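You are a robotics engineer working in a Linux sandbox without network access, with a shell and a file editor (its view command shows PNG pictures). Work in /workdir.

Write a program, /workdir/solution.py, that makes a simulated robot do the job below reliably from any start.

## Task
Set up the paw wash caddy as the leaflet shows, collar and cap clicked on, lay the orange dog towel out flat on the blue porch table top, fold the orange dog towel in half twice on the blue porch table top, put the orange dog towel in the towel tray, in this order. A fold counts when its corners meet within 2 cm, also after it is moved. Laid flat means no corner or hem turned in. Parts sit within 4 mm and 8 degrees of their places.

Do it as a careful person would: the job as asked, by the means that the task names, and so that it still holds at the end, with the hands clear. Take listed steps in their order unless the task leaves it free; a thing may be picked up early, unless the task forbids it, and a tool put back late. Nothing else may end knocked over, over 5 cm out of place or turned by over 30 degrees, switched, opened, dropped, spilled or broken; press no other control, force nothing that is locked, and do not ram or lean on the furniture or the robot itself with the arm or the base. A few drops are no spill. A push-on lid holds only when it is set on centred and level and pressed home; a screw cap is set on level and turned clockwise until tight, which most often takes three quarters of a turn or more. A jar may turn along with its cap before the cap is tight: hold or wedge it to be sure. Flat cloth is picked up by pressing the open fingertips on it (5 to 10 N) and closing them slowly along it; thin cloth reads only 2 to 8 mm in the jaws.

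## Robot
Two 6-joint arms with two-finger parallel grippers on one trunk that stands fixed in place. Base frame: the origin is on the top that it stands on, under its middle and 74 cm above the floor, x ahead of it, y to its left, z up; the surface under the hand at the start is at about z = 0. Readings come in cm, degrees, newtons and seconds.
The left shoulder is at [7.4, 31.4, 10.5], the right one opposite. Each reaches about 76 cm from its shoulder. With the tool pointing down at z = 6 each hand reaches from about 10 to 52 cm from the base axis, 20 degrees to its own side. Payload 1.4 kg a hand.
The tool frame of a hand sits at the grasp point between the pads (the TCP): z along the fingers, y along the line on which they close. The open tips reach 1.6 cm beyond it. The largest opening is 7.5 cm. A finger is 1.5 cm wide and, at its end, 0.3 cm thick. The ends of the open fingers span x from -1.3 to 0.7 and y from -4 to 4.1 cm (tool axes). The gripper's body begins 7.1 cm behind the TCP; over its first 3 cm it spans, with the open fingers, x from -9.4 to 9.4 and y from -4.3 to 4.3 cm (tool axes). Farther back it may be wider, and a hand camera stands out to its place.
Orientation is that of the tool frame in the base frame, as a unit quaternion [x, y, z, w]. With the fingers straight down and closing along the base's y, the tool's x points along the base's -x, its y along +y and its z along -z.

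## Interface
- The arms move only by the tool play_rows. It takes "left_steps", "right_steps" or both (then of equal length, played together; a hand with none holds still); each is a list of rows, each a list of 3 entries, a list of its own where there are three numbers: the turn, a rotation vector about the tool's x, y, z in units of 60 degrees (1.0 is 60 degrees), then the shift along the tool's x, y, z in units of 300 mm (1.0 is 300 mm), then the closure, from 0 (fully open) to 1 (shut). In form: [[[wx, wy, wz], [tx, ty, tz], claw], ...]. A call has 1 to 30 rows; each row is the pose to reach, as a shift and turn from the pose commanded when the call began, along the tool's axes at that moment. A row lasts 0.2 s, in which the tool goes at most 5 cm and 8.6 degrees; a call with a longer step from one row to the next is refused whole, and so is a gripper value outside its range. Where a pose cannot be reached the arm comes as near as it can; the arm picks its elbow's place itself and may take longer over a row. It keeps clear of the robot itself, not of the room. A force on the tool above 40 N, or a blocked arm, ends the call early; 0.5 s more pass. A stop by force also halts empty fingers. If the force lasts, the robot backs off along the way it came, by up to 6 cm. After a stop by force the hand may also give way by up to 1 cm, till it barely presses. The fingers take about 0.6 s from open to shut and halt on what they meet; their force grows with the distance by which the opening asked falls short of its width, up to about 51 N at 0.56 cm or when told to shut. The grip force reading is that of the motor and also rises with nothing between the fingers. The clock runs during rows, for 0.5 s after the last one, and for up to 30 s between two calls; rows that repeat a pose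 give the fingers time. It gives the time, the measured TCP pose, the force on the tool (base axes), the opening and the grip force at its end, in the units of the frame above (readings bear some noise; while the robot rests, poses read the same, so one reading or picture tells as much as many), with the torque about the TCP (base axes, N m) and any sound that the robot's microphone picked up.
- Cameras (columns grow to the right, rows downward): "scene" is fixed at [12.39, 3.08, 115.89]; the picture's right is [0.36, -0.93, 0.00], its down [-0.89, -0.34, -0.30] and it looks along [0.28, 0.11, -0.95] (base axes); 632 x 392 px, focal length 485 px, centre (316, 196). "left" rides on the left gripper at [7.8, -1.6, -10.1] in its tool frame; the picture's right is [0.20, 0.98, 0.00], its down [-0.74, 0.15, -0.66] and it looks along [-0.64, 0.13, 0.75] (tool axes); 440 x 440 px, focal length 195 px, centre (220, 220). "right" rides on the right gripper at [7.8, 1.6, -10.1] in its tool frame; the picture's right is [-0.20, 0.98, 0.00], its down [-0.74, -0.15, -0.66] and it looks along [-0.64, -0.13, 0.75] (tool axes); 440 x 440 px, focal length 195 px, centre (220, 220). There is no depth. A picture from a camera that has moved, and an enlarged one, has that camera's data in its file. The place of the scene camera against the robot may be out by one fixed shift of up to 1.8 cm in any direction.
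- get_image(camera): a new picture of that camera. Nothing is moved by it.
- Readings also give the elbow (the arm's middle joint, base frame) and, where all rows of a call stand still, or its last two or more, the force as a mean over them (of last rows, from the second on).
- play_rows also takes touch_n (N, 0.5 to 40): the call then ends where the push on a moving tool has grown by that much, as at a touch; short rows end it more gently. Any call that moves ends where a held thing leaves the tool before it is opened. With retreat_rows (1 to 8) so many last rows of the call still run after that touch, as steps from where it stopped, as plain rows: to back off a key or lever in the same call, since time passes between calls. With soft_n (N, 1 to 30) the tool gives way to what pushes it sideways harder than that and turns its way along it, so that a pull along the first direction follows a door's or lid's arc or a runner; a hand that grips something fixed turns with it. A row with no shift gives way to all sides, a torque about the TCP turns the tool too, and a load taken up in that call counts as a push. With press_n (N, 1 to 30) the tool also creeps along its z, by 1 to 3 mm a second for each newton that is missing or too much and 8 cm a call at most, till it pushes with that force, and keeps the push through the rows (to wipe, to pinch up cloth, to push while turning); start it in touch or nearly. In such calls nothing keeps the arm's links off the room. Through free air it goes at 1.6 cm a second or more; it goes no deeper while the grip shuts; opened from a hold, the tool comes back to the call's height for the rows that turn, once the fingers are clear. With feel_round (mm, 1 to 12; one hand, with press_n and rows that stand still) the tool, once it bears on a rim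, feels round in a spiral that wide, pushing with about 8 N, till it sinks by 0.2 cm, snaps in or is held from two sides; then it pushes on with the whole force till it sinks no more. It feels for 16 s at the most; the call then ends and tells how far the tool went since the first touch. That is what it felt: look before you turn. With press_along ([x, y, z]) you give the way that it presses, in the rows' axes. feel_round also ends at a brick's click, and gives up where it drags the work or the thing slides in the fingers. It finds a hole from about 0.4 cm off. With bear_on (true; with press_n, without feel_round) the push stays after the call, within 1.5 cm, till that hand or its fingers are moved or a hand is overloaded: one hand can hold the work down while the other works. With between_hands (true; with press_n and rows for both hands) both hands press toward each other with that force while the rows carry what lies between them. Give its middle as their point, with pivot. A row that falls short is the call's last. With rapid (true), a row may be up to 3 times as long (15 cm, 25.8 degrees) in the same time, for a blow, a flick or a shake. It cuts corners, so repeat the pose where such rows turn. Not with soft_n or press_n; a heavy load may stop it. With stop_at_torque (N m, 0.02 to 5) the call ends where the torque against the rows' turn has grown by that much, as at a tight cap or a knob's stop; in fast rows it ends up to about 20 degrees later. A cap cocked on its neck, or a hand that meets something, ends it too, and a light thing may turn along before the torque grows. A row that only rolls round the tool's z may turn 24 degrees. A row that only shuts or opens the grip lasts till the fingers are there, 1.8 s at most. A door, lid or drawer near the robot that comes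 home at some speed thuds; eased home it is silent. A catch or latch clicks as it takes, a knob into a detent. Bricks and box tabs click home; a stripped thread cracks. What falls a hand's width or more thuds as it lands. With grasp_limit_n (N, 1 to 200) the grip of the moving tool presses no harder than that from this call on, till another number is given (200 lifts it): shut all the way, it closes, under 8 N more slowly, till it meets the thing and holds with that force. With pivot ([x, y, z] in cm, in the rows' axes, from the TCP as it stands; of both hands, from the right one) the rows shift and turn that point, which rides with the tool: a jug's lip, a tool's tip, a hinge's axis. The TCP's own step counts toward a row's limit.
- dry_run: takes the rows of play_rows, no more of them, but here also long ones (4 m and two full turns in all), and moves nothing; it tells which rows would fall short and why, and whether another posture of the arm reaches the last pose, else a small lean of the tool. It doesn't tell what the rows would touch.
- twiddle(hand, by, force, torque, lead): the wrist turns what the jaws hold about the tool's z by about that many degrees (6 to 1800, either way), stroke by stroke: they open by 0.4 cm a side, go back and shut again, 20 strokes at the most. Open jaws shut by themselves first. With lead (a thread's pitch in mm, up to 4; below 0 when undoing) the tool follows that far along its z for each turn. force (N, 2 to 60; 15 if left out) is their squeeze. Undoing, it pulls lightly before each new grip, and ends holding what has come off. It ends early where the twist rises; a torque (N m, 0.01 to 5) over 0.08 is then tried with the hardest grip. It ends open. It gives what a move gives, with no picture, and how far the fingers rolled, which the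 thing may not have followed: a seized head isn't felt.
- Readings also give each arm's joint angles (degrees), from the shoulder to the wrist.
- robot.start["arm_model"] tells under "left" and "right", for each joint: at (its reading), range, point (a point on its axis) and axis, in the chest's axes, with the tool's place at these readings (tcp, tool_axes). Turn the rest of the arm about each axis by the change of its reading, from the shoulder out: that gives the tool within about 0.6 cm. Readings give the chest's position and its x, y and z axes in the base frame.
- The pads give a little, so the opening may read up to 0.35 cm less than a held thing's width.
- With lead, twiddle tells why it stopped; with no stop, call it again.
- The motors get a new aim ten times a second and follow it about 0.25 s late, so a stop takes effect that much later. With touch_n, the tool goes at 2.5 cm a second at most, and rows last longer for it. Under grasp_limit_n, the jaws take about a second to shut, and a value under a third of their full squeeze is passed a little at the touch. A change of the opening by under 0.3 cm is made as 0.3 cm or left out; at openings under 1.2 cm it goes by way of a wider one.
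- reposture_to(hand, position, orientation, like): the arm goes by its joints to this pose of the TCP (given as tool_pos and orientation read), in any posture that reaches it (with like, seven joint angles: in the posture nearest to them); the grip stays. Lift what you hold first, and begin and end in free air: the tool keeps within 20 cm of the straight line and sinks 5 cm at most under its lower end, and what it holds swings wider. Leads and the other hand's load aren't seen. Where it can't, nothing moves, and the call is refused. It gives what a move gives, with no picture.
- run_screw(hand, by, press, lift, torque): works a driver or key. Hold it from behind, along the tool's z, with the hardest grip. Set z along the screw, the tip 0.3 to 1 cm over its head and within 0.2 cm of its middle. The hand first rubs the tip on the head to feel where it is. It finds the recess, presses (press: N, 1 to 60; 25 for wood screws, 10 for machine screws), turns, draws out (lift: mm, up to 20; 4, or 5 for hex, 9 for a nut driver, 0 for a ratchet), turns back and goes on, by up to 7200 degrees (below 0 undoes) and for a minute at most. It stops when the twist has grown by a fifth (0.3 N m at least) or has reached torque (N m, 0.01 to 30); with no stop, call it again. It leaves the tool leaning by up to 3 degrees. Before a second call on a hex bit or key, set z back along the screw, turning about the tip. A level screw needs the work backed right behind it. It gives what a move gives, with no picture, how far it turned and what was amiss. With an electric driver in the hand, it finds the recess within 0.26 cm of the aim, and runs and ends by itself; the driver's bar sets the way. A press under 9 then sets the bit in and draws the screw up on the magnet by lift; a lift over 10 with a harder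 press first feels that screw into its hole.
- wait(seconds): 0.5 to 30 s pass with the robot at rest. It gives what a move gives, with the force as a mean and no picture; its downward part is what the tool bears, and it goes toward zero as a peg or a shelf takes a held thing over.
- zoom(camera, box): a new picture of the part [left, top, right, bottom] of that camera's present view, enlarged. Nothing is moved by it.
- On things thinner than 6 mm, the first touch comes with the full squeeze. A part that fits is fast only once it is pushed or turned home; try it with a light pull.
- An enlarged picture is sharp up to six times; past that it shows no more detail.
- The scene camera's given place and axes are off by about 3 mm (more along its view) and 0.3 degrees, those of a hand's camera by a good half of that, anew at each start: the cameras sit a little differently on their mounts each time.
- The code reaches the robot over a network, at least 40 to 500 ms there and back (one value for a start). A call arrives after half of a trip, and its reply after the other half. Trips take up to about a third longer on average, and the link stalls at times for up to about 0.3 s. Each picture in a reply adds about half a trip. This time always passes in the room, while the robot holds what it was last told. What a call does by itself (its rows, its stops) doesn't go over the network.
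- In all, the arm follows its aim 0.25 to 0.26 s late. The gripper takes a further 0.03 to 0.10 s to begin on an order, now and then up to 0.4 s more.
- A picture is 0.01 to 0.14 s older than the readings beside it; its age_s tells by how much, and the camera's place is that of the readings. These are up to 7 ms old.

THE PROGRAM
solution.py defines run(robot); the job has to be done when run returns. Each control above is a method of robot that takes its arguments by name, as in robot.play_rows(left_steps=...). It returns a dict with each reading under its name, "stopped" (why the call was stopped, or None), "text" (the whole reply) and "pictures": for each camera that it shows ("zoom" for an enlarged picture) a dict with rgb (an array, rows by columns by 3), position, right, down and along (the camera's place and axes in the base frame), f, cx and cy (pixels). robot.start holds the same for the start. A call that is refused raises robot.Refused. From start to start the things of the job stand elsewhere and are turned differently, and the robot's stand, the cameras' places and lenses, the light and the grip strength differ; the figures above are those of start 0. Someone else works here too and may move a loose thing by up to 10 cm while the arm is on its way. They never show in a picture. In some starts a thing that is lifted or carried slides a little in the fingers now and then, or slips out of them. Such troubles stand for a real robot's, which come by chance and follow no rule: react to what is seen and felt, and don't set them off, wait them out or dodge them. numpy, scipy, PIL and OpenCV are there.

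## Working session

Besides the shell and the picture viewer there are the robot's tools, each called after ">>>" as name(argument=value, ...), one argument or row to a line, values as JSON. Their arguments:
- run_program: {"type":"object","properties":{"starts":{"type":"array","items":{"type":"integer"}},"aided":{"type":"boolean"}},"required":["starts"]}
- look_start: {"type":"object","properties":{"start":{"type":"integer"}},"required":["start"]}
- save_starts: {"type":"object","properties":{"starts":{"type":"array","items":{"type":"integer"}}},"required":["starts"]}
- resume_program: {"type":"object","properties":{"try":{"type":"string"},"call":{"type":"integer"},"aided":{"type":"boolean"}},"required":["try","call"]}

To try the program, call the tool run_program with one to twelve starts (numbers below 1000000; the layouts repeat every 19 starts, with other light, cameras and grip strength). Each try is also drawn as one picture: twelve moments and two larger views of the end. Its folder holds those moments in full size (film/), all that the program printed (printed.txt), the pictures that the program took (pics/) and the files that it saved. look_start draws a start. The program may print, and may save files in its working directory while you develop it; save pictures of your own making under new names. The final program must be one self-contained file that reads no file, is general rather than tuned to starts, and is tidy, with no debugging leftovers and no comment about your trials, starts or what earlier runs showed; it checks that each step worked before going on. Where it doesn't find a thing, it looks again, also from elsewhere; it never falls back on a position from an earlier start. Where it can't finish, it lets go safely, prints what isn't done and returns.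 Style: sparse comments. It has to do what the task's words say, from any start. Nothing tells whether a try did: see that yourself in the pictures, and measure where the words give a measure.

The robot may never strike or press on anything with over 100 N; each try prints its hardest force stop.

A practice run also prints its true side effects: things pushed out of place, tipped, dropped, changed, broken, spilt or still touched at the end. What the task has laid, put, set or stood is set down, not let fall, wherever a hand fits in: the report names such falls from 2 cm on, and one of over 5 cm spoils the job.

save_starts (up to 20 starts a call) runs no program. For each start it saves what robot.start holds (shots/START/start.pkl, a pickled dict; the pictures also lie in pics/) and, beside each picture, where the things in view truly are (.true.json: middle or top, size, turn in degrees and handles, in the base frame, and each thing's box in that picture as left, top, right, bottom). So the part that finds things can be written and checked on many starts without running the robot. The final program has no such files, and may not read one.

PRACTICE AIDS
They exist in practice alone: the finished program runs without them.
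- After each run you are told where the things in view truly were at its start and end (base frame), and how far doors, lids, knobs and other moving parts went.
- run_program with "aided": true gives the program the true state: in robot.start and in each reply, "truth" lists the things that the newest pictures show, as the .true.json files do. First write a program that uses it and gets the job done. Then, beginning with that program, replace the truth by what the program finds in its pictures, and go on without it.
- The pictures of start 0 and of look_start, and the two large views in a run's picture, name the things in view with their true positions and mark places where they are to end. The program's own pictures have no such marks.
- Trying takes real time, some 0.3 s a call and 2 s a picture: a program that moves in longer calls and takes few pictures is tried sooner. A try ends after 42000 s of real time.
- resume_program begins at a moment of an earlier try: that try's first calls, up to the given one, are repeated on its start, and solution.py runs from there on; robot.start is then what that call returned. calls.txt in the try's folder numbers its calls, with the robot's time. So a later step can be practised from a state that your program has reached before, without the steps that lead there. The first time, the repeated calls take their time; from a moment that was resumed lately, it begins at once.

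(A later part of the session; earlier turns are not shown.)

```bash
cd /workdir && cat src/m_job.py src/n_fit.py
```

```text
class Worker(Body):
    """Looking and getting about among the things on the table."""

    def __init__(self, robot):
        super().__init__(robot)
        self.cameras = {name: View.of(pic) for name, pic in robot.start['pictures'].items()}
        self.survey = Survey(self, self.cameras['scene'].T)
        self.posts = {'unknown': PARTS_BLANKET, 'towel': (42, -10, 24, 7.5), 'mast': (0, 0, 6, 150)}
        self.tables = {}
        self.load = {arm: NOTHING for arm in self.arms}
        self.filled = []
        self.marks = {'caddy': Caddy(self.filled), 'tray': Tray()}
        self.index = {}

    def place(self, name):
        return flat_pose(self.survey.places[self.index[name]])

    @property
    def caddy(self):
        return self.place('caddy')

    def look(self, arm=None, at=None, pad=0.0):
        """A picture of a hand's camera or the scene camera, enlarged on the points `at` if given."""
        name = 'scene' if arm is None else arm.side
        T = self.survey.scene() if arm is None else arm.camera()
        whole = self.cameras[name].at(T)
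        if at is not None:
            at = np.atleast_2d(at)
            uv = whole.project(at)
            size = np.array(whole.rgb.shape[1::-1])
            rim = 3 + pad * whole.f / np.linalg.norm(at - whole.eye, axis=1).min()
            lo, hi = np.clip(uv.min(0) - rim, 0, size), np.clip(uv.max(0) + rim, 0, size)
            half = size * np.clip(((hi - lo) / size).max(), 1 / 6, 1) / 2
            if half[0] < 0.45 * size[0]:
                mid = np.clip((lo + hi) / 2, half, size - half)
                box = np.rint(np.r_[mid - half, mid + half]).astype(int).tolist()
                return View.of(self.call('zoom', camera=name, box=box)['pictures']['zoom']).at(T)
        return View.of(self.call('get_image', camera=name)['pictures'][name]).at(T)

    def hand(self, arm, q=None, opening=None, loaded=True):
        centres, radii = hand_balls(arm, arm.opening if opening is None else opening)
        if loaded:
            centres, radii = join((centres, radii), self.load[arm])
        return apply(arm.pose(q), centres), radii

    def robot_balls(self):
        return join(*[part for arm in self.arms for part in (self.hand(arm), arm.links())])

    def blockers(self):
        return self.robot_balls()

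    def evidence(self, arm=None, at=None, pad=0.0):
        name = 'scene' if arm is None else arm.side
        balls = join(*[b for a in self.arms for b in (self.hand(a, loaded=a is not arm), a.links())])
        if name not in self.tables:
            self.tables[name] = table_tone(self.look(arm), balls)
        return Evidence(self.look(arm, at, pad), self.tables[name], balls)

    def clear(self, arm, path, opening=None, ignore=()):
        """The least distance of the hand and its load from the things about and from its own shoulder."""
        centres, radii = join(hand_balls(arm, arm.opening if opening is None else opening), self.load[arm])
        posts = np.vstack([post for name, post in self.posts.items() if name not in ignore]
                          + [(*arm.base[:2], 0, 15)])
        least = 20.0
        for q in path:
            posts[-1, 2] = np.interp(q[2], [124, 131], [6.5, 9])
            c = apply(arm.pose(q), centres)
            near = posts[np.hypot(*(posts[:, :2] - c[:, :2].mean(0)).T) < posts[:, 2] + 22]
            if len(near):
                out = np.hypot(c[:, None, 0] - near[:, 0], c[:, None, 1] - near[:, 1]) - near[:, 2]
                up = c[:, None, 2] - near[:, 3]
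                d = np.hypot(np.maximum(out, 0), np.maximum(up, 0)) + np.minimum(np.maximum(out, up), 0)
                least = min(least, (d.min(1) - radii).min())
        return least

    def upward(self, arm, q, height):
        """Joint angles over the same spot at this height, leaning out as far as that needs."""
        T = arm.pose(q)
        axis = np.cross(toward(arm.bearing(T[:3, 3])), UP)
        for lean in range(0, 70, 4):
            high = arm.ik(frame([T[0, 3], T[1, 3], max(height, T[2, 3])], turn(axis * np.radians(lean)) @ T[:3, :3]), q)
            if high is not None:
                return high
        return q

    def travel(self, arm, goal, claw=None, speed=4.0, ignore=()):
        """Goes to these joint angles, over the things on the table."""
        if not arm.synced:
            self.sync(arm)
        need = min(2.0, self.clear(arm, [arm.q], None, ignore) - 0.2, self.clear(arm, [goal], None, ignore) - 0.2)
        floor = min(3.0, *[self.hand(arm, q)[0][:, 2].min() - 0.3 for q in (arm.q, goal)])
        best = (-99, None)
        for height in (None, 12, 15, 18, 21, 24, 28):
            stops = [goal] if height is None else [self.upward(arm, arm.q, height), self.upward(arm, goal, height), goal]
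            path = self.split(arm, stops, 2.5)
            low = min(self.hand(arm, q)[0][:, 2].min() for q in path)
            room = min(self.clear(arm, path, None, ignore), need + low - floor)
            best = max(best, (room, stops), key=lambda b: b[0])
            if room >= need:
                break
        dbg('travel', arm.side, arm.pose(goal)[:3, 3], 'height', height, 'room', round(best[0], 1), round(need, 1))  #DBG
        stops = best[1]
        stops[-1] = self.lead(arm, stops)[-1]
        rows = self.split(arm, stops, speed)
        reply = self.play({arm: rows}, None if claw is None else {arm: claw})
        if reply['stopped']:
            reached = np.argmin(np.abs(rows - arm.q).max(1))
            self.play({arm: self.split(arm, rows[:max(1, reached - 1)][::-1][:8], speed)})
            raise Failed(f"the {arm.side} hand was stopped on its way: {reply['stopped']}")

    def park(self, arms, region):
        """Folds the arms back to where they hide the least of these points from the scene camera."""
        view = self.cameras['scene'].at(self.survey.scene())
        for arm in arms:
            options = []
            for swing in (0, 25, 50, 75, 100):
                for radius in (17, 24):
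                    q = arm.ik(hand_pose(arm.base + radius * toward(arm.out * swing) + 22 * UP, arm.out * swing, 32))
                    if q is not None:
                        hides = hidden(view, region, join(self.hand(arm, q), arm.links(q))).mean()
                        options.append((hides + 1e-4 * np.abs(q - arm.q).max(), q))
            self.travel(arm, min(options, key=lambda o: o[0])[1])

    def viewpoint(self, arm, spot, targets, yaw, pitch, roll=0, share=0.9):
        """Joint angles near the given hand pose from which the camera sees the targets past the fingers."""
        whole = self.cameras[arm.side]
        tries = sorted((abs(a) + 1.5 * abs(b), a, b) for a in range(-60, 61, 10) for b in range(-24, 41, 8))
        for _, a, b in tries:
            T = hand_pose(spot, yaw + a, pitch + b, roll)
            view = whole.at(T @ arm.lens())
            seen = view.inside(view.project(targets), 25) & ((targets - view.eye) @ view.T[:3, 2] > 3)
            if seen.mean() < share:
                continue
            q = arm.ik(T, margin=5)
            if q is not None and self.clear(arm, [q]) > 2.5 and (seen & ~hidden(view, targets, self.hand(arm, q))).mean() >= share:
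                return q
        return None

    def outline(self, name):
        half = self.marks[name].half
        return apply(self.place(name), sides(half, 0.5, CADDY_TOP)[0][::3])

    def sight_mark(self, name, arm, reach=0.0, turns=(0,)):
        """Fits a landmark in a new picture and adds it to the survey. Tells if it showed."""
        mark, C, here = self.marks[name], self.place(name), self.survey.places[self.index[name]]
        view = self.look(arm, self.outline(name), reach + 1)
        if reach:
            C = flat_pose(search_mark(view, mark, here, reach, here[2] + np.array(turns), mark.half[0] / 30)[0])
        C, H, matched = fit_mark(view, mark, C, self.blockers())
        D = inv(self.place(name)) @ C  #DBG
        dbg('sight', name, arm and arm.side, D[:3, 3], np.degrees(turn_of(D[:3, :3])), round(matched, 2))  #DBG
        dbg_part('mark', view, [(mark, C)])  #DBG
        if matched < 0.6:
            return False
        self.survey.add(self.index[name], arm, None if arm is None else arm.q, view, C, H)
        self.survey.solve()
        return True

    def find_mark(self, name, arm, around):
        """Finds a landmark with the scene camera, moving this arm aside if need be."""
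        for attempt in range(3):
            place, score = search_mark(self.look(), self.marks[name], around, 40, np.arange(-180, 180, 5), 0.5)
            dbg('find', name, place, round(score, 2))  #DBG
            self.index[name] = len(self.survey.places)
            self.survey.places.append(place)
            if score > 0.45 and self.sight_mark(name, None, 1.5, (-3, 0, 3)):
                return
            self.survey.places.pop()
            swing = arm.out * (100 - 40 * attempt)
            self.travel(arm, arm.ik(hand_pose(arm.base + 22 * toward(swing) + 22 * UP, swing, 32)))
        raise Failed(f'the {name} was not found')

    def moved(self, name):
        """Tells if the scene camera shows a landmark in a new place, and notes that place."""
        old, mark = self.index[name], self.marks[name]
        here, view = self.survey.places[old], self.look(None, self.outline(name), 12)
        matched = fit_mark(view, mark, self.place(name), self.blockers())[2]
        dbg('moved?', name, round(matched, 2))  #DBG
        if matched > 0.55:
            return False
        if name == 'caddy' and len(self.filled) > 3:
            mark = Caddy(HOLES)
        place, score = search_mark(view, mark, here, 12, here[2] + np.arange(-36, 37, 4), mark.half[0] / 20)
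        dbg('moved?', name, place - here, round(score, 2))  #DBG
        if score < 0.4 or np.abs((place - here) / [1.0, 1.0, 5]).max() < 1:
            return False
        self.index[name] = len(self.survey.places)
        self.survey.places.append(place)
        if self.sight_mark(name, None, 0.5):
            return True
        self.index[name] = old
        self.survey.places.pop()
        return False

    def calibrate(self, arm, name, spots, share=0.9, least=4):
        """Looks at a landmark from many postures. spots: bearing, radius, height, pitch and roll of the hand."""
        sightings = self.survey.sightings
        for attempt in range(3):
            first = len(sightings)
            for bearing, radius, height, pitch, roll in spots:
                bearing += (0, 5, -5)[attempt]
                spot = arm.base + radius * toward(bearing) + height * UP
                targets = self.outline(name)
                yaw = bearing + 0.5 * wrap(heading(targets.mean(0) - spot + 12 * toward(bearing)) - bearing)
                q = self.viewpoint(arm, spot, targets, yaw, pitch, roll, share)
                if q is not None:
                    self.travel(arm, q)
                    known = sum(s[0] is arm for s in sightings)
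                    self.sight_mark(name, arm, 7 if known < 2 else 3, np.arange(-8, 9, 2) if known < 3 else (0,))
            self.park([arm], self.outline(name))
            last = len(sightings)
            if self.moved(name):
                del sightings[first:last]
                self.survey.solve(3)
            elif sum(s[0] is arm for s in sightings) >= least:
                self.survey.solve(3)
                return
        raise Failed(f'the {arm.side} hand camera did not see the {name} often enough')

    def ready_left(self):
        for arm in self.arms:
            arm.aim = self.upward(arm, arm.q, arm.read[2, 3] + 1.5)
            self.sync(arm)
        self.park(self.arms, PARTS_AREA)
        self.find_mark('caddy', self.left, (45, 20))
        self.calibrate(self.left, 'caddy', LEFT_SPOTS, least=6)

    def ready_right(self):
        self.park(self.arms, grid((22, 58), (-48, 20), 6, 2.0))
        self.find_mark('tray', self.right, (45, -25))
        self.fence_tray()
        self.calibrate(self.right, 'tray', RIGHT_SPOTS, 0.65)
        self.calibrate(self.right, 'caddy', FAR_SPOTS, 0.7)

    def fence_tray(self):
        ground = apply(self.place('tray'), grid((-12, 12), (-8, 8), 2))
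        self.posts['tray'] = np.c_[ground[:, :2], [(2.3, CADDY_TOP)] * len(ground)]


PARTS_BLANKET = [(45, 15, 26, 10.5), (45, 50, 26, 10.5)]
PARTS_AREA = grid((22, 58), (0, 62), 6, 2.0)
LEFT_SPOTS = [(0, 36, 18, 22, 0), (8, 40, 20, 28, 25), (-10, 43, 16, 22, -30), (-35, 36, 16, 12, 0),
              (-45, 25, 16, 8, -35), (0, 21, 17, 10, 30), (5, 28, 24, 35, -20), (45, 24, 16, 8, 0),
              (35, 34, 17, 15, 35), (20, 42, 17, 22, -15), (-20, 42, 20, 30, 10)]
RIGHT_SPOTS = [(0, 22, 19, 12, -20), (0, 32, 22, 22, 15), (5, 42, 22, 30, -10), (-20, 42, 18, 25, 30),
               (-35, 27, 17, 8, 0), (22, 46, 17, 28, -25), (35, 36, 16, 12, 0), (45, 25, 16, 8, 30),
               (20, 30, 27, 35, -30), (25, 38, 12, 10, 20)]
FAR_SPOTS = [(55, 48, 18, 30, 0), (45, 53, 16, 35, -25), (60, 38, 17, 15, 25)]
# For each part: what it goes on, the height of its foot there, and the height at which it enters.
SEATS = {'washer': (None, CADDY_FLOOR, CADDY_TOP), 'liner': ('washer', 0.3, 8.2), 'collar': ('washer', 6.85, 8.2),
         'soap': (None, CADDY_FLOOR, CADDY_TOP), 'brush': (None, CADDY_FLOOR, CADDY_TOP),
         'balm': (None, CADDY_FLOOR, CADDY_TOP), 'cap': ('balm', 5.8, 7.5)}
LIDS = ('collar', 'cap')
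SQUEEZE = {'liner': 11, 'cap': 30}
LEAN = {'collar': 8.0, 'cap': 5.0}
SCAN_SPOTS = [(-35, 23, 19, 14), (0, 21, 19, 14), (40, 23, 19, 14), (25, 34, 19, 20), (-20, 34, 19, 20)]


class Fitter(Worker):
    """Puts the caddy's parts together with the left hand."""

    def __init__(self, robot):
        super().__init__(robot)
        self.places = {}
        self.held = None
        self.squash = 0.0
        self.done = []

    def note(self, name, T):
        part = PARTS[name]
        self.places[name] = T
        self.posts[name] = (T[0, 3], T[1, 3], part.radius, T[2, 3] + part.height)

    def forget(self, name):
        self.places.pop(name, None)
        self.posts.pop(name, None)

    def blockers(self):
        return join(self.robot_balls(), *[PARTS[name].balls(T) for name, T in self.places.items()])

    def loose(self):
        return [name for name in PARTS if name not in self.filled and not (self.held and self.held[0] == name)]

    def hold(self, name, grip):
        self.held = name and (name, grip)
        self.load[self.left] = PARTS[name].balls(grip) if name else NOTHING

    def mask(self, *but):
        """A test for points hidden by the robot, the caddy or parts other than these."""
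        balls = join(*[b for arm in self.arms for b in (self.hand(arm, loaded=False), arm.links())])
        others = {name: T for name, T in self.places.items() if name not in but}
        if self.held and self.held[0] not in but:
            others[self.held[0]] = self.left.pose() @ self.held[1]

        def test(view, X):
            out = hidden(view, X, balls)
            for name, T in others.items():
< truncated lines 298-371 >
...is None:
            return apply(self.caddy, HOLES[name][:2] + (depth,)), rim
        return apply(self.places[base], depth * UP), self.places[base][2, 3] + rim

    @staticmethod
    def span(name):
        return min(OPEN, 2 * PARTS[name].radius + 1.8)

    @staticmethod
    def stance(foot, yaw, lean=0.0):
        """The pose of a part that faces along yaw, with its foot swung ahead by lean."""
        return frame(foot, turn([0, 0, np.radians(yaw)]) @ turn([0, -np.radians(lean), 0]))

    @staticmethod
    def grip_pose(name, pitch):
        """The hand's pose in the axes of the part; the pads' lowest corners come to lie by its axis."""
        part, t = PARTS[name], np.radians(pitch)
        back = 0.8 * (1.6 * np.sin(t) - 0.5 * np.cos(t))
        return hand_pose(vec(-back, 0, part.grip), 0, pitch)

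    def grasps(self, name, foot, grip, lift, ignore, lean=0, margin=6):
        """Ways for the hand to hold a part that stands at `foot`, best first: (rating, yaw)."""
        arm, out = self.left, []
        others = join(NOTHING, *[PARTS[other].balls(T) for other, T in self.places.items() if other not in ignore])
        for swing in range(-100, 101, 10):
            yaw = arm.bearing(foot) + swing
            q = arm.ik(self.stance(foot, yaw) @ grip, margin=margin * (3 if lean > 0 else 1))
            high = None if q is None else arm.ik(self.stance(foot + lift * UP, yaw, lean) @ grip, q, margin=margin - 1)
            if high is not None:
                path = [q, (q + high) / 2, high]
                room = self.clear(arm, path, self.span(name), ignore + ['towel'])
                room = min(room, self.clear(arm, path, self.span(name), ignore) + 1.0)
                hides = hidden(self.cameras['left'].at(arm.camera(q)), foot + PARTS[name].skin[0], others).mean()
                out.append((min(room, 1.5) - 3 * max(0, 0.5 - room) - 0.006 * abs(swing) - 1.5 * hides, yaw))
        return sorted(out, reverse=True)

    def ways_in(self, name, grip, margin=6):
        foot, rim = self.seat(name)
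        base = [SEATS[name][0], 'liner'] if SEATS[name][0] else []
        return self.grasps(name, foot, grip, rim - foot[2] + 2.0, [name] + base, LEAN.get(name, -11.0), margin)

    def plan(self, name):
        """The pitch and heading of the hand for taking a part, so that it can also set it in."""
        options = []
        for pitch in range(20, 49, 4):
            take = self.grasps(name, self.places[name][:3, 3], self.grip_pose(name, pitch), 5, [name])
            put = take and self.ways_in(name, self.grip_pose(name, pitch - 2))
            if put:
                options.append((take[0][0] + put[0][0] - 0.02 * pitch, pitch, take[0][1]))
        if not options:
            raise Failed(f'the {name} is out of reach')
        dbg('plan', name, np.array(max(options)))  #DBG
        return max(options)[1:]

    def sight_part(self, name, reach=0.0):
        """Looks at a part on the table with the hand's camera. Notes its pose and tells if it is there."""
        part, T = PARTS[name], self.places[name]
        e = self.evidence(self.left, self.ends(name, T), part.radius + 1 + reach)
        for other, place in self.places.items():
            if other != name and np.linalg.norm(place[:2, 3] - e.view.eye[:2]) < np.linalg.norm(T[:2, 3] - e.view.eye[:2]):
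                e.explain(PARTS[other], place)
        if reach:
            T = upright(search_standing([e], part, T[:3, 3] + grid((-reach, reach), (-reach, reach), 0.3))[0])
        T, matched, _ = fit_part(e.view, part, T, (1, 1, 0.05, 0, 0, 0), self.mask(name))
        score = rate_all([e], part, np.eye(3), T[None, :3, 3])[0][0]
        dbg('see', name, T[:3, 3] - self.places[name][:3, 3], round(matched, 2), round(score, 2))  #DBG
        dbg_part('see_' + name, e.view, [(part, T)])  #DBG
        if matched < 0.45 or score < (0.25 if reach else 0.05):
            return False
        self.note(name, T)
        return True

    def holds(self):
        return bool(self.held) and self.left.claw > 0.9 and self.left.opening > PARTS[self.held[0]].width - 1.0

    def sight_held(self):
        """Fits the held part anew, as it may have slid or swung in the fingers."""
        arm, (name, grip) = self.left, self.held
        part, T = PARTS[name], arm.pose() @ grip
        if not self.holds():
            raise Failed(f'the {name} slipped out of the fingers')
        e = self.evidence(arm, self.ends(name, T), part.radius + 2)
        centre, guesses = apply(T, part.grip * UP), []
        slides = grid((-1.5, 1.5), (-2.4, 2.4), 0.3)[:, [0, 2, 1]]
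        for swing in range(-42, 43, 3):
            R = T[:3, :3] @ turn([0, np.radians(swing), 0])
            spots = centre + (slides - part.grip * UP) @ R.T
            score = rate_all([e], part, R, spots)[0] - 0.01 * np.linalg.norm(slides, axis=1) - 0.001 * abs(swing)
            guesses.append((score.max(), frame(spots[score.argmax()], R)))
        mask, slid = self.mask(name), max(guesses, key=lambda g: g[0])[1]
        fits = [fit_part(e.view, part, G, (play, 0.03, play, 0.3, 3, 0), mask, 0.5, self.squash)
                for G, play in ((T, 0.03), (T, 0.4), (slid, 0.4))]
        now = fits[np.argmax([f[1] for f in fits] - vec(0, 0.06, 0.08))][0]
        D = inv(T) @ now  #DBG
        dbg('held', name, D[:3, 3], tilt(D), np.array([f[1] for f in fits]), 'true', dbg_off(self, name, now))  #DBG
        dbg_part('held_' + name, e.view, [(part, now)])  #DBG
        self.hold(name, inv(arm.pose()) @ now)

    def take(self, name, wary):
        """Takes a standing part and lifts it."""
        arm, part = self.left, PARTS[name]
        pitch, yaw = self.plan(name)

        def grasp(above=0.0):
            return self.stance(self.places[name][:3, 3] * [1, 1, 0] + above * UP, yaw) @ self.grip_pose(name, pitch)

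        above = min(5.0, part.height - part.grip + 3.2)
        self.travel(arm, arm.ik(grasp(above), margin=2), 1 - self.span(name) / OPEN)
        if not self.sight_part(name, 1.5) or wary and not self.undisturbed():
            raise Failed('a part was moved')
        self.move(arm, grasp(above), grasp(1.0), speed=1.5)
        for attempt in range(3):
            self.arrive(arm, grasp(), UP)
            if not self.sight_part(name) and wary:
                raise Failed(f'the {name} was moved')
            off = apply(inv(grasp()), arm.pose()[:3, 3])
            dbg('at grasp', off, gap(arm.pose(), grasp())[1])  #DBG
            if abs(off[1]) < 0.2 and np.linalg.norm(off) < 0.35:
                break
        self.grip(arm, 0, 1, grasp_limit_n=SQUEEZE.get(name, 40))
        dbg('grip', arm.opening, part.width, _STATE['reply']['left_gripper_force'])  #DBG
        if abs(arm.opening - part.width) > 0.9:
            raise Failed(f'the fingers missed the {name}')
        T = self.stance(self.places[name][:3, 3], yaw)
        view = self.look(arm, self.ends(name, T), part.radius + 1)
        T, matched, self.squash = fit_part(view, part, T, (0.5, 0.5, 0.06, 0.7, 0.7, 4 if name in SQUEEZE else 1), self.mask(name))
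        dbg('gripped', T[:3, 3] - self.places[name][:3, 3], tilt(T), round(matched, 2), round(self.squash, 1), dbg_off(self, name, T))  #DBG
        dbg_part('gripped_' + name, view, [(part, T)])  #DBG
        self.hold(name, inv(arm.pose()) @ T)
        self.forget(name)
        self.move(arm, shifted(arm.pose(), 3 * UP), speed=1.5)
        self.sight_held()

    def aim_at(self, name):
        """One look at the held part and its seat. Gives the seat as the hand's camera has it."""
        arm, base = self.left, SEATS[name][0]
        foot, rim = self.seat(name)
        self.sight_held()
        if base is None:
            view = self.look(arm, self.outline('caddy'), 1)
            C, _, matched = fit_mark(view, self.marks['caddy'], self.caddy, self.blockers(), (0.6, 0.6, 0.3, 0.5, 0.5, 1))
            seen = apply(C, HOLES[name][:2] + (CADDY_TOP,))
            dbg_part('caddy', view, [(self.marks['caddy'], C)])  #DBG
        else:
            view = self.look(arm, self.ends(base, self.places[base]), PARTS[base].radius + 1)
            B, matched, _ = fit_part(view, PARTS[base], self.places[base], (0.5, 0.5, 0.1, 0.3, 0.3, 0), self.mask(base))
            seen = apply(B, SEATS[name][2] * UP)
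            dbg_part('base', view, [(PARTS[base], B)])  #DBG
        dbg('seat', seen - [foot[0], foot[1], rim], round(matched, 2))  #DBG
        if matched < 0.3:
            raise Failed(f'the place for the {name} is not where it was')
        return seen

    def put(self, name):
        arm, part = self.left, PARTS[name]
        foot, rim = self.seat(name)
        mouth, depth = vec(foot[0], foot[1], rim), rim - foot[2]
        ways = self.ways_in(name, inv(self.held[1]), 5) or self.ways_in(name, inv(self.held[1]), 3)
        if not ways:
            self.set_down()
            raise Failed(f'the place for the {name} is out of reach')
        yaw = ways[0][1]
        ahead = toward(yaw)
        lean = LEAN.get(name, -11.0)

        def tool(height, forward=0.0, lean=0.0):
            """The hand's pose for the part's foot at this height over the mouth, its foot swung ahead by lean."""
            return self.stance(mouth + height * UP + forward * ahead, yaw, lean) @ inv(self.held[1])

        def offset():
            off = (arm.pose() @ self.held[1])[:3, 3] - mouth
            return vec(off @ ahead, off @ np.cross(UP, ahead), off[2])

        dip = part.radius * np.sin(np.radians(abs(lean)))
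        start = 1.2 * (name == 'collar') + 0.7 + dip
        self.travel(arm, arm.ik(tool(start + 1.2, -0.15, lean), margin=2))
        mouth = self.aim_at(name)
        self.heard = ''
        for attempt in range(4):
            for _ in range(4):
                self.arrive(arm, tool(start, -0.12, lean), UP)
                mouth = self.aim_at(name)
                dbg('hover', offset(), tilt(arm.pose() @ self.held[1]))  #DBG
                if abs(offset()[0] + 0.12) < 0.15 and abs(offset()[1]) < 0.1:
                    break
            inside = min(1.5, depth - 0.2)
            for poses in ([tool(dip, -0.12, lean), tool(-dip - 0.2, 0.15, lean)], [tool(-inside, 0.1, 0.3 * lean * (name not in LIDS))]):
                self.move(arm, *poses, speed=0.6)
                dbg('in', offset(), tilt(arm.pose() @ self.held[1]), arm.aim - arm.q)  #DBG
            self.sight_held()
            dbg('entered?', offset(), tilt(arm.pose() @ self.held[1]))  #DBG
            if offset()[2] < -0.55 * inside:
                break
            self.move(arm, shifted(arm.pose(), (start + 0.5 - offset()[2]) * UP), speed=1.0)
        else:
            raise Failed(f'the {name} does not go in')
        low = -depth - 0.2 + 1.3 * (name == 'liner')
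        self.move(arm, tool(max(low, -inside - 1)), tool(low), speed=0.8)
        self.sight_held()
        dbg('in', offset(), tilt(arm.pose() @ self.held[1]), 'want', low)  #DBG
        if name in LIDS:
            self.press(mouth)
            dbg('in', offset(), tilt(arm.pose() @ self.held[1]), 'want', -depth)  #DBG
        self.filled.append(name)
        self.release(foot)
        view = self.look(arm, self.ends(name, self.places[name]), part.radius + 1)
        S, matched, _ = fit_part(view, part, self.places[name], (0.4, 0.4, 0.4, 2, 2, 0), self.mask(name))
        dbg('SEATED', name, S[:3, 3] - foot, tilt(S), round(matched, 2), self.heard, dbg_off(self, name, upright(foot)))  #DBG
        dbg_part('seated_' + name, view, [(part, S)])  #DBG

    def press(self, point):
        """Presses straight down at a point, ever harder, till something clicks."""
        arm = self.left
        T, rest, trim = arm.pose(), arm.aim.copy(), 0
        for force in range(4, 41, 4):
            now = arm.pose()
            off = np.r_[(T[:3, 3] - now[:3, 3]) * [1, 1, 0], np.degrees(turn_of(T[:3, :3] @ now[:3, :3].T))]
            trim = trim + 0.5 * np.linalg.solve(arm.jacobian(arm.q, now[:3, 3]), off)
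            aim = rest + trim + arm.strain(arm.q, point, -force * UP)
            reply = self.play({arm: self.split(arm, [aim], 1.0)})
            dbg('press', force, arm.pose()[:3, 3] - T[:3, 3], gap(T, arm.pose())[1], arm.force, arm.aim - arm.q, self.heard)  #DBG
            if 'snap' in self.heard or 'click' in self.heard or reply['stopped']:
                break
        self.play({arm: self.split(arm, [arm.q.copy()], 1.5)})

    def set_down(self):
        """Stands the held part on a free spot of the table."""
        arm, (name, grip) = self.left, self.held
        spots = grid((26, 41), (14, 56), 3)
        posts = np.vstack([post for key, post in self.posts.items() if key != 'unknown'])
        room = (np.hypot(*(spots[:, None, :2] - posts[:, :2]).T).T - posts[:, 2]).min(1)
        options = [(way[0] + 0.2 * min(room[k], 9), way[1], k) for k in np.argsort(-room)[:12]
                   for way in self.grasps(name, spots[k], inv(grip), 4, [name, 'unknown'])[:1]]
        if not options:
            raise Failed(f'there is no room to set the {name} down')
        _, yaw, k = max(options)
        self.travel(arm, arm.ik(self.stance(spots[k] + 4 * UP, yaw) @ inv(grip)))
        self.sight_held()
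        self.move(arm, *[self.stance(spots[k] + z * UP, yaw) @ inv(self.held[1]) for z in (1.5, -0.2)], speed=0.8)
        self.release(spots[k])

    def release(self, foot):
        arm, (name, grip) = self.left, self.held
        self.note(name, upright(np.r_[(arm.pose() @ grip)[:2, 3], foot[2]]))
        self.grip(arm, self.span(name), 3)
        self.hold(None, None)
        self.move(arm, shifted(arm.pose(), (PARTS[name].height - PARTS[name].grip + 3) * UP), speed=1.5)

    def recover(self):
        """Lifts the hand clear and finds out anew where things are."""
        arm = self.left
        if not arm.synced:
            self.sync(arm)
        if not self.holds():
            self.hold(None, None)
            self.grip(arm, min(OPEN, max(arm.opening + 1.5, 4)))
        self.follow(arm, [self.upward(arm, arm.q, h) for h in np.linspace(arm.pose()[2, 3], 19, 8)], 2.0)
        self.posts['unknown'] = PARTS_BLANKET
        self.park([arm], PARTS_AREA)
        if self.moved('caddy'):
            self.fence_caddy()
        if self.held:
            del self.posts['unknown']
        else:
            self.scan()

    def assemble(self):
        self.scan()
        for name in PARTS:
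            for attempt in range(5):
                try:
                    if not self.held:
                        self.take(name, attempt == 0)
                    self.put(name)
                    break
                except Failed as why:
                    dbg('FAILED', name, why)  #DBG
                    dbg_img('failed', self.look(self.left).rgb)  #DBG
                    dbg_keep(self, 'failed')  #DBG
                    if name in self.filled:
                        break
                    if attempt == 4:
                        raise
                    self.recover()
```

```bash
cd /workdir && cat src/p_cloth.py src/q_spread.py
```

```text
TIP = vec(-0.3, 0, 1.6)
SPAN = 4.0
TOWEL_AREA = grid((20, 56), (-26, 22), 6, 2.0)


def tip_pose(p, R):
    """The hand's pose, turned by R, that has the lowest corners of its fingertips about p."""
    return frame(p - R @ (TIP + [np.clip(-6 * R[2, 0], -0.8, 0.8), 0, 0]), R)


def about(axis, deg):
    return turn(unit(axis) * np.radians(deg))


class Draper(Fitter):
    """Moves that handle cloth."""
    dice = np.random.default_rng(0)

    def tip(self, arm):
        T = arm.pose()
        return T[:3, 3] - tip_pose(np.zeros(3), T[:3, :3])[:3, 3]

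    def leaning(self, arm, p, R, near=None):
        """The pose with the tips at p that leans out from the turn R no more than its reach needs."""
        axis = np.cross(toward(arm.bearing(p)), UP)
        for lean in range(0, 100, 2):
            T = tip_pose(p, about(axis, lean) @ R)
            if arm.ik(T, near, margin=6) is not None:
                return T
        raise Failed(f'the {arm.side} hand cannot reach {np.round(p)}')

    def stances(self, arm, p, across, tilt, slack=20):
        """Turns of the hand for a pinch at p whose jaws close along `across`, best first: (rating, R)."""
        out = []
        for off in range(-slack, slack + 1, 10):
            for yaw in heading(across) + off + vec(90, -90):
                for pitch in (0, 8, -8, 16, -16, 24, 32, 38) if abs(wrap(yaw - arm.bearing(p))) < 115 else ():
                    R = about(np.cross(UP, toward(heading(across) + off)), tilt) @ hand_pose(p, yaw, pitch)[:3, :3]
                    q = arm.ik(tip_pose(p * [1, 1, 0], R), margin=8)
                    high = None if q is None else arm.ik(tip_pose(vec(p[0], p[1], 4), R), q, margin=4)
                    if high is not None:
                        room = self.clear(arm, [q], 4.0, ['towel'])
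                        out.append((min(room, 1.5) - 3 * max(0, 0.5 - room) - 0.02 * abs(off) - 0.008 * abs(pitch)
                                    - 0.002 * abs(q[5]), R))
        return sorted(out, key=lambda o: -o[0])

    @staticmethod
    def finger_pose(grasp, z, opening):
        """grasp: (point, turn, way). One fingertip is over that point; the other lies that way, not under the top."""
        p, R, way = grasp
        jaw = R[:, 1] * np.sign(R[:, 1] @ way) * opening
        return tip_pose(vec(p[0], p[1], max(z, -jaw[2])) + jaw / 2, R)

    def hover(self, grasps, span, z):
        for arm, (p, R, way) in grasps.items():
            self.travel(arm, arm.ik(self.leaning(arm, vec(p[0], p[1], 9) + way * span / 2, R)), 1 - span / OPEN)
        self.carry({arm: [self.finger_pose(grasp, z, span)] for arm, grasp in grasps.items()}, 2.0)

    def press_on(self, poses, force):
        self.glide({arm: [T] for arm, T in poses.items()}, 0.7)
        push = {arm: arm.strain(arm.q, self.tip(arm), -force * UP) for arm in poses}
        self.play({arm: [arm.aim + t * push[arm] for t in (0.3, 0.6, 1)] for arm in poses})

    def pinch(self, grasps, span=SPAN, force=8.0, top=0.3, dip=0.0):
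        """Presses one fingertip of each hand on the cloth and sweeps the other up to it, tilting the hand by dip
        on the way. Gives the points pressed."""
        self.press_on({arm: self.finger_pose(grasp, top - 0.1, span) for arm, grasp in grasps.items()}, force)
        pressed = {arm: self.tip(arm) - R[:, 1] * np.sign(R[:, 1] @ way) * span / 2 for arm, (_, R, way) in grasps.items()}
        dbg('pressed', *[np.r_[pressed[a] - grasps[a][0], a.force[2]] for a in grasps])  #DBG
        steps, sweep = np.linspace(0, 1, 9), {}
        for arm, (p, R, way) in grasps.items():
            q = [arm.ik(self.finger_pose((p, about(square_to(way), dip * t) @ R, way), top, max(span * (1 - t), 0.5)), arm.q, -3)
                 for t in steps]
            if any(x is None for x in q):
                raise Failed(f'the {arm.side} hand cannot reach the towel')
            sweep[arm] = [arm.aim + x - q[0] for x in q[1:] + 3 * q[-1:]]
        self.play(sweep, {arm: 1 - span * (1 - steps[1:]) / OPEN for arm in grasps})
        dbg('shut', *[np.r_[self.tip(a) - grasps[a][0], a.opening, _STATE['reply'][a.side + '_gripper_force']] for a in grasps])  #DBG
        self.play({arm: [arm.q + t * (arm.aim - arm.q) for t in (0.5, 0, 0)] for arm in grasps}, {arm: 1 for arm in grasps})
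        dbg('grip', *[a.opening for a in grasps])  #DBG
        if not all(self.has_cloth(arm) for arm in grasps):
            self.let_go({arm: grasp[2] for arm, grasp in grasps.items()}, span)
            raise Failed('the fingers missed the towel')
        return pressed

    def snap(self, name, arms):  #DBG
        for arm in arms:  #DBG
            dbg_img(name + '_' + arm.side, self.look(arm, self.tip(arm), 4.5).rgb)  #DBG

    @staticmethod
    def has_cloth(arm):
        return arm.claw > 0.95 and arm.opening > 0.1

    def carry(self, routes, speed=2.5):
        """Moves the hands through their lists of poses, also on after a layer has slid out of a pinch."""
        first = next(iter(routes))
        holding = [arm for arm in routes if self.has_cloth(arm)]
        for attempt in range(3):
            P = np.array([T[:3, 3] for T in [first.pose()] + routes[first]])
            stopped = self.glide(routes, speed)['stopped']
            if not all(self.has_cloth(arm) for arm in holding):
                raise Failed('the towel slipped out of the fingers')
            if not stopped:
                return
            if 'left the tool' not in stopped:
                break
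            far = np.linalg.norm(P - first.pose()[:3, 3], axis=1)
            leg = np.argmin(far[:-1] + far[1:] - np.linalg.norm(np.diff(P, axis=0), axis=1))
            routes = {arm: poses[leg:] for arm, poses in routes.items()}
        raise Failed(f'a hand was stopped: {stopped}')

    def glide(self, routes, speed, openings=None):
        """Moves the hands together through their lists of poses. openings: of the jaws, row by row."""
        for arm in routes:
            if not arm.synced:
                self.sync(arm)
        paths, last = {arm: [] for arm in routes}, {arm: arm.q for arm in routes}
        for goals in zip(*routes.values()):
            legs = {arm: (arm.pose(last[arm]), T) for arm, T in zip(routes, goals)}
            n = int(max(max(far / speed, angle / 5) for far, angle in (gap(*leg) for leg in legs.values()))) + 1
            for arm, leg in legs.items():
                for t in np.arange(1, n + 1) / n:
                    last[arm] = self.line(arm, [blend(*leg, t)], 99, last[arm])[-1]
                    paths[arm].append(last[arm])
        aims = {arm: [arm.aim] + self.lead(arm, path) for arm, path in paths.items()}
        rows = {arm: [] for arm in routes}
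        for k in range(1, len(aims[arm])):
            n = int(max(max(far / 4.8, angle / 8) for far, angle in
                        (gap(arm.chain(q[k - 1])[0], arm.chain(q[k])[0]) for arm, q in aims.items()))) + 1
            for arm, q in aims.items():
                rows[arm] += [q[k - 1] + (q[k] - q[k - 1]) * t / n for t in range(1, n + 1)]
        if openings is None:
            return self.play(rows)
        return self.play({arm: r + r[-1:] * (len(openings) - len(r)) for arm, r in rows.items()},
                         {arm: 1 - openings / OPEN for arm in rows})

    def lead_through(self, routes, turns, speed=2.5):
        """routes: {arm: points for the tips}; turns: {arm: how the hand is turned, if it can be}."""
        self.carry({arm: [self.leaning(arm, p, turns[arm]) for p in points] for arm, points in routes.items()}, speed)

    def let_go(self, ways, span=SPAN):
        """Opens each hand by moving only the finger that lies its way from the other, and lifts it."""
        aside = {arm: [self.leaning(arm, self.tip(arm) + way * span / 2, arm.pose()[:3, :3])] for arm, way in ways.items()}
        self.glide(aside, span / 7.9, span * vec(0, 0.3, 0.55, 0.8, 1))
        self.lead_through({arm: [self.tip(arm) + z * UP for z in (3, 9)] for arm in ways},
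                          {arm: arm.pose()[:3, :3] for arm in ways}, 2.0)

    def cloth_view(self, arm=None, at=None, pad=0.0):
        """Evidence in which whatever may hide the towel counts as unknown."""
        e = self.evidence(arm, at, pad)
        for name in self.marks if arm is None else ():
            top = self.outline(name)
            cv2.fillConvexPoly(e.free, cv2.convexHull(e.view.project(np.vstack([top, top * [1, 1, 0]])).astype(np.int32)), 0)
        e.free = np.maximum(e.free, cv2.dilate(e.maps['red'], np.ones((3, 3))) > 0.9)
        e.free[[0, -1]], e.free[:, [0, -1]] = 0, 0
        for name in self.filled:
            e.explain(PARTS[name], self.places[name])
        return e

    def look_down_on(self, arm, p):
        over = p + 15 * UP - 3 * toward(arm.bearing(p))
        self.travel(arm, arm.ik(self.leaning(arm, over, hand_pose(p, arm.bearing(p), 0)[:3, :3])))

    def see_towel(self, layers=1, area=TOWEL_AREA):
        """The towel's outline, from the scene camera and, where that can't see it, from the hands."""
        self.park(self.arms, area)
        e = self.cloth_view(None, area, 3)
        sheet = Sheet((10, 66), (-56, 56)).add(e, layers)
        if not sheet.sure.all() or sheet.area < 100:
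            sheet.add(self.cloth_view(), layers)
        for arm in self.arms:
            doubt = sheet.rim[~sheet.sure & (arm.out * sheet.rim[:, 1] > 0)]
            if len(doubt) > 10 or sheet.area < 100:
                self.look_down_on(arm, doubt.mean(0) if sheet.area > 100 else vec(34, 22 * arm.out, 0))
                sheet.add(self.cloth_view(arm), layers)
                self.park([arm], area)
        dbg_sheet(self, sheet, e)  #DBG
        if sheet.area < 100:
            raise Failed('the towel was not found')
        return sheet
ALONG, ACROSS = vec(1, 0, 0), vec(0, 1, 0)
HANG = 30.0
THICK = 0.58


class Spreader(Draper):
    """Lays the towel out flat: again and again it is lifted by two corners, pulled taut and laid down."""

    def choose_place(self):
        """The middle of the flat towel's near hem: by the table's edge, between the caddy and the tray."""
        self.park(self.arms, TOWEL_AREA)
        X = grid((8, 34), (-20, 20), 0.25).reshape(161, -1, 3)
        t = sample(tints(self.look().rgb), self.cameras['scene'].at(self.survey.scene()).project(X)) - self.tables['scene']
        on_top = np.median(t[..., 1] - t[..., 0], 0) > -0.2
        edge = X[0, np.argmax(ndimage.minimum_filter1d(on_top, 9, origin=-4)), 0]
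        between = (self.outline('caddy')[:, 1].min() + self.outline('tray')[:, 1].max()) / 2
        self.home = vec(np.clip(edge + 2.5, 19, 26), between, 0)
        dbg('edge', edge, self.home)  #DBG
        self.posts['towel'] = (37, 0, 32, 5.5)

    def lay_route(self, outward, margin, half):
        """Where the middle between the hands passes: first where the towel is pulled taut, then down to the top."""
        if outward:
            start = vec(max(24, self.home[0] + 1.5), self.home[1], 0)
            return [start + x * ALONG + z * UP for x, z in ((8, HANG - 1), (0, 27), (1, 21), (12, 11), (22, 3), (27.5, 0.9))]
        start = self.home + 31 * ALONG
        end = self.home + margin * ALONG + max(0.0, half + 4 - LONG / 2) * ACROSS
        return [start + t * (end - start) + z * UP for t, z in ((0, HANG), (0.03, 22), (0.45, 11), (0.8, 3), (1, 0.9))]

    def apart(self, postures):
        """The least distance between the two arms at these joint angles."""
        (a, r), (b, s) = (join(self.hand(arm, q, SPAN), arm.links(q)) for arm, q in postures.items())
        return (np.linalg.norm(a[:, None] - b, axis=2) - r[:, None] - s).min()

    def can_lay(self, arm, R, outward):
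        """Tells if the hand, turned by R, gets along the route and keeps clear of things at its end."""
        route = [c + arm.out * 18.5 * ACROSS for c in self.lay_route(outward, 3, 18.5)]
        if any(abs(wrap(heading(-R[:, 0]) - arm.bearing(p))) > 100 for p in route):
            return False
        try:
            path = [arm.ik(self.leaning(arm, p, R)) for p in route[:2] + route[-2:]]
        except Failed:
            return False
        return self.clear(arm, path, 2.0, ['towel']) > 0.3

    def plan_lift(self, sheet, ends):
        """Pinches at these two corners from which the towel can be laid, or None."""
        ends = sorted(ends, key=lambda p: -p[1])
        far, v = np.linalg.norm(ends[0] - ends[1]), unit(ends[0] - ends[1])
        outward = (sheet.middle - ends[0]) @ square_to(v) > 4 and far < LONG + 2
        grasps, turns = {}, {}
        for arm, tip in zip(self.arms, ends):
            options = []
            for off in (0, 20, -20, 45, -45, 70, -70):
                way = toward(heading(arm.out * v) + off)
                p = sheet.pinch_spot(tip, way, SPAN, self.home[0] - 0.5)
                for rating, R in [] if p is None else self.stances(arm, p + SPAN / 2 * way, way, 0, 0)[:4]:
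                    level = hand_pose(p, heading(-R[:, 0]) + 90 - heading(v), 0)[:3, :3]
                    if self.can_lay(arm, level, outward):
                        options.append((rating - 0.012 * abs(off) - 0.3 * np.linalg.norm(p + SPAN / 2 * way - tip), (p, R, way), level))
                        break
                if options and max(o[0] for o in options) > 0.2:
                    break
            if not options or max(o[0] for o in options) < -2.5:
                return None
            _, grasps[arm], turns[arm] = max(options, key=lambda o: o[0])
        if self.apart({arm: arm.ik(tip_pose(p + SPAN / 2 * way, R), margin=0) for arm, (p, R, way) in grasps.items()}) < 1:
            return None
        return grasps, turns, outward

    def hang_and_lay(self, grasps, turns, outward, margin):
        """Gives how thick the cloth was in each hand."""
        left, right = self.arms
        self.hover(grasps, SPAN, 2.5)
        self.pinch(grasps)
        thickness = {arm: arm.opening for arm in self.arms}
        tips = np.array([self.tip(left), self.tip(right)])
        middle, line = tips.mean(0), tips[0] - tips[1]
        half, swing = np.hypot(*line[:2]) / 2, 90 - heading(line)
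        top = self.lay_route(outward, margin, half)[0]

        def poses(stops):
            """stops: (middle, half the distance of the hands, how far their line is still to turn)."""
            return {arm: [self.leaning(arm, c + arm.out * h * toward(90 - a), about(UP, -a) @ turns[arm]) for c, h, a in stops]
                    for arm in self.arms}

        away = max(0.0, 27 - tips[:, 0].min()) * ALONG
        lifted = middle + away + (HANG - 6) * UP
        self.carry(poses([(c, half, swing) for c in (middle + 4 * UP, middle + 0.7 * away + 14 * UP, lifted)]
                         + [(lifted + t * (top - lifted), half, (1 - t) * swing) for t in (0.33, 0.67, 1)]), 3.5)
        while half < 22:
            asked = half + 1.8
            self.carry(poses([(top, asked, 0)]), 1.0)
            half = (self.tip(left) - self.tip(right))[1] / 2
            dbg('stretch', round(asked, 1), round(half, 1), left.force[1], right.force[1], left.opening, right.opening)  #DBG
            if half < asked - 0.8:
                break
        half = min(half - 0.5, 19) if outward else half - 0.5
        self.carry(poses([(c, half, 0) for c in self.lay_route(outward, margin, half)[1:]]), 2.8)
        self.let_go({arm: about(UP, swing) @ grasps[arm][2] for arm in self.arms})
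        return thickness

    def lies_ready(self, sheet):
        if not sheet.is_flat():
            return False
        near = sheet.corners()[[0, 3]] - self.home - np.outer([1, -1], LONG / 2 * ACROSS)
        return -2 < near[:, 0].min() and near[:, 0].max() < 10 and np.ptp(near[:, 0]) < 4 and np.abs(near[:, 1]).max() < 2.8

    def withdraw(self, arm):
        """Opens a hand where it is and lifts it."""
        if not arm.synced:
            self.sync(arm)
        self.grip(arm, max(SPAN, arm.opening))
        if self.tip(arm)[2] < 8:
            self.follow(arm, [self.upward(arm, arm.q, arm.pose()[2, 3] + z) for z in (3, 6, 9)], 2.0)

    def free_hands(self):
        """Lays down what the hands still hold, well within the table, and lifts them."""
        holding = [arm for arm in self.arms if self.has_cloth(arm)]
        for arm in self.arms:
            if arm not in holding:
                self.withdraw(arm)
                self.park([arm], TOWEL_AREA)
        if not holding:
            return
        x = self.home[0] + (22 if np.mean([self.tip(arm)[0] for arm in holding]) < self.home[0] + 15 else 7)
        paths = {}
        for arm in holding:
            if not arm.synced:
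                self.sync(arm)
            goal = vec(x, arm.out * np.clip(arm.out * self.tip(arm)[1], 9, 14), 0)
            R = hand_pose(goal, arm.bearing(goal), 15)[:3, :3]
            paths[arm] = self.split(arm, [arm.ik(self.leaning(arm, goal + z * UP, R)) for z in (8, 1.5)], 2.0)
        self.play(paths)
        for arm in holding:
            self.withdraw(arm)

    def fetch(self, sheet):
        """Lifts the towel by one corner and draws it out where both hands reach it."""
        options = []
        for (tip, _, _), arm, way in itertools.product(sheet.tips(), self.arms, map(toward, range(0, 360, 45))):
            p = sheet.pinch_spot(tip, way, SPAN, self.home[0] - 0.5)
            for rating, R in [] if p is None else self.stances(arm, p + SPAN / 2 * way, way, 0, 0)[:1]:
                options.append((rating + 0.05 * np.linalg.norm(p - sheet.middle) - 0.3 * np.linalg.norm(p - tip), arm, (p, R, way)))
        if not options:
            raise Failed('the towel is out of reach')
        _, arm, grasp = max(options, key=lambda o: o[0])
        self.hover({arm: grasp}, SPAN, 2.5)
        self.pinch({arm: grasp})
        top = self.home + 26 * ALONG - 4 * arm.out * ACROSS + HANG * UP
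        away = max(0.0, 27 - grasp[0][0]) * ALONG
        self.lead_through({arm: [grasp[0] + t * away + z * UP for t, z in ((0, 4), (0.7, 14), (1, HANG - 6))]}, {arm: grasp[1]}, 3.0)
        self.lead_through({arm: [top]}, {arm: hand_pose(top, arm.bearing(top), 0)[:3, :3]}, 3.0)
        self.free_hands()

    def next_lift(self, sheet, shunned, whim):
        """Plans a lift by the best two corners in reach. shunned: spots that did no good, each with its weight."""
        pairs = [(rating + whim * self.dice.normal() - sum(w for spot, w in shunned for p in ends if np.linalg.norm(spot - p) < 5), ends)
                 for rating, *ends in sheet.pairs()]
        for rating, ends in sorted(pairs, key=lambda o: -o[0])[:10]:
            plan = self.plan_lift(sheet, ends)
            dbg('pair', round(rating, 1), *ends, np.linalg.norm(ends[0] - ends[1]), plan and ('outward' if plan[2] else 'toward'))  #DBG
            if plan:
                shunned += [(p, 0.4) for p in ends]
                return (*plan, 3 if rating > 6.5 else 5)
        return None

    def spread(self):
        shunned = []
        for attempt in range(24):
            sheet = self.see_towel()
            if self.lies_ready(sheet):
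                return sheet
            dbg_keep(self, 'spread')  #DBG
            try:
                plan = self.next_lift(sheet, shunned, np.clip(0.12 * (attempt - 4), 0, 0.8))
                if plan:
                    thickness = self.hang_and_lay(*plan)
                    shunned = [(self.tip(arm) * [1, 1, 0] + arm.out * ACROSS, 0.9 if thickness[arm] > THICK else 0.25) for arm in self.arms]
                else:
                    self.fetch(sheet)
                    shunned = []
            except Failed as why:
                print('Spreading the towel goes on after this:', why)
                dbg('FAILED', why)  #DBG
                self.free_hands()
        raise Failed('the towel does not lie flat')
```

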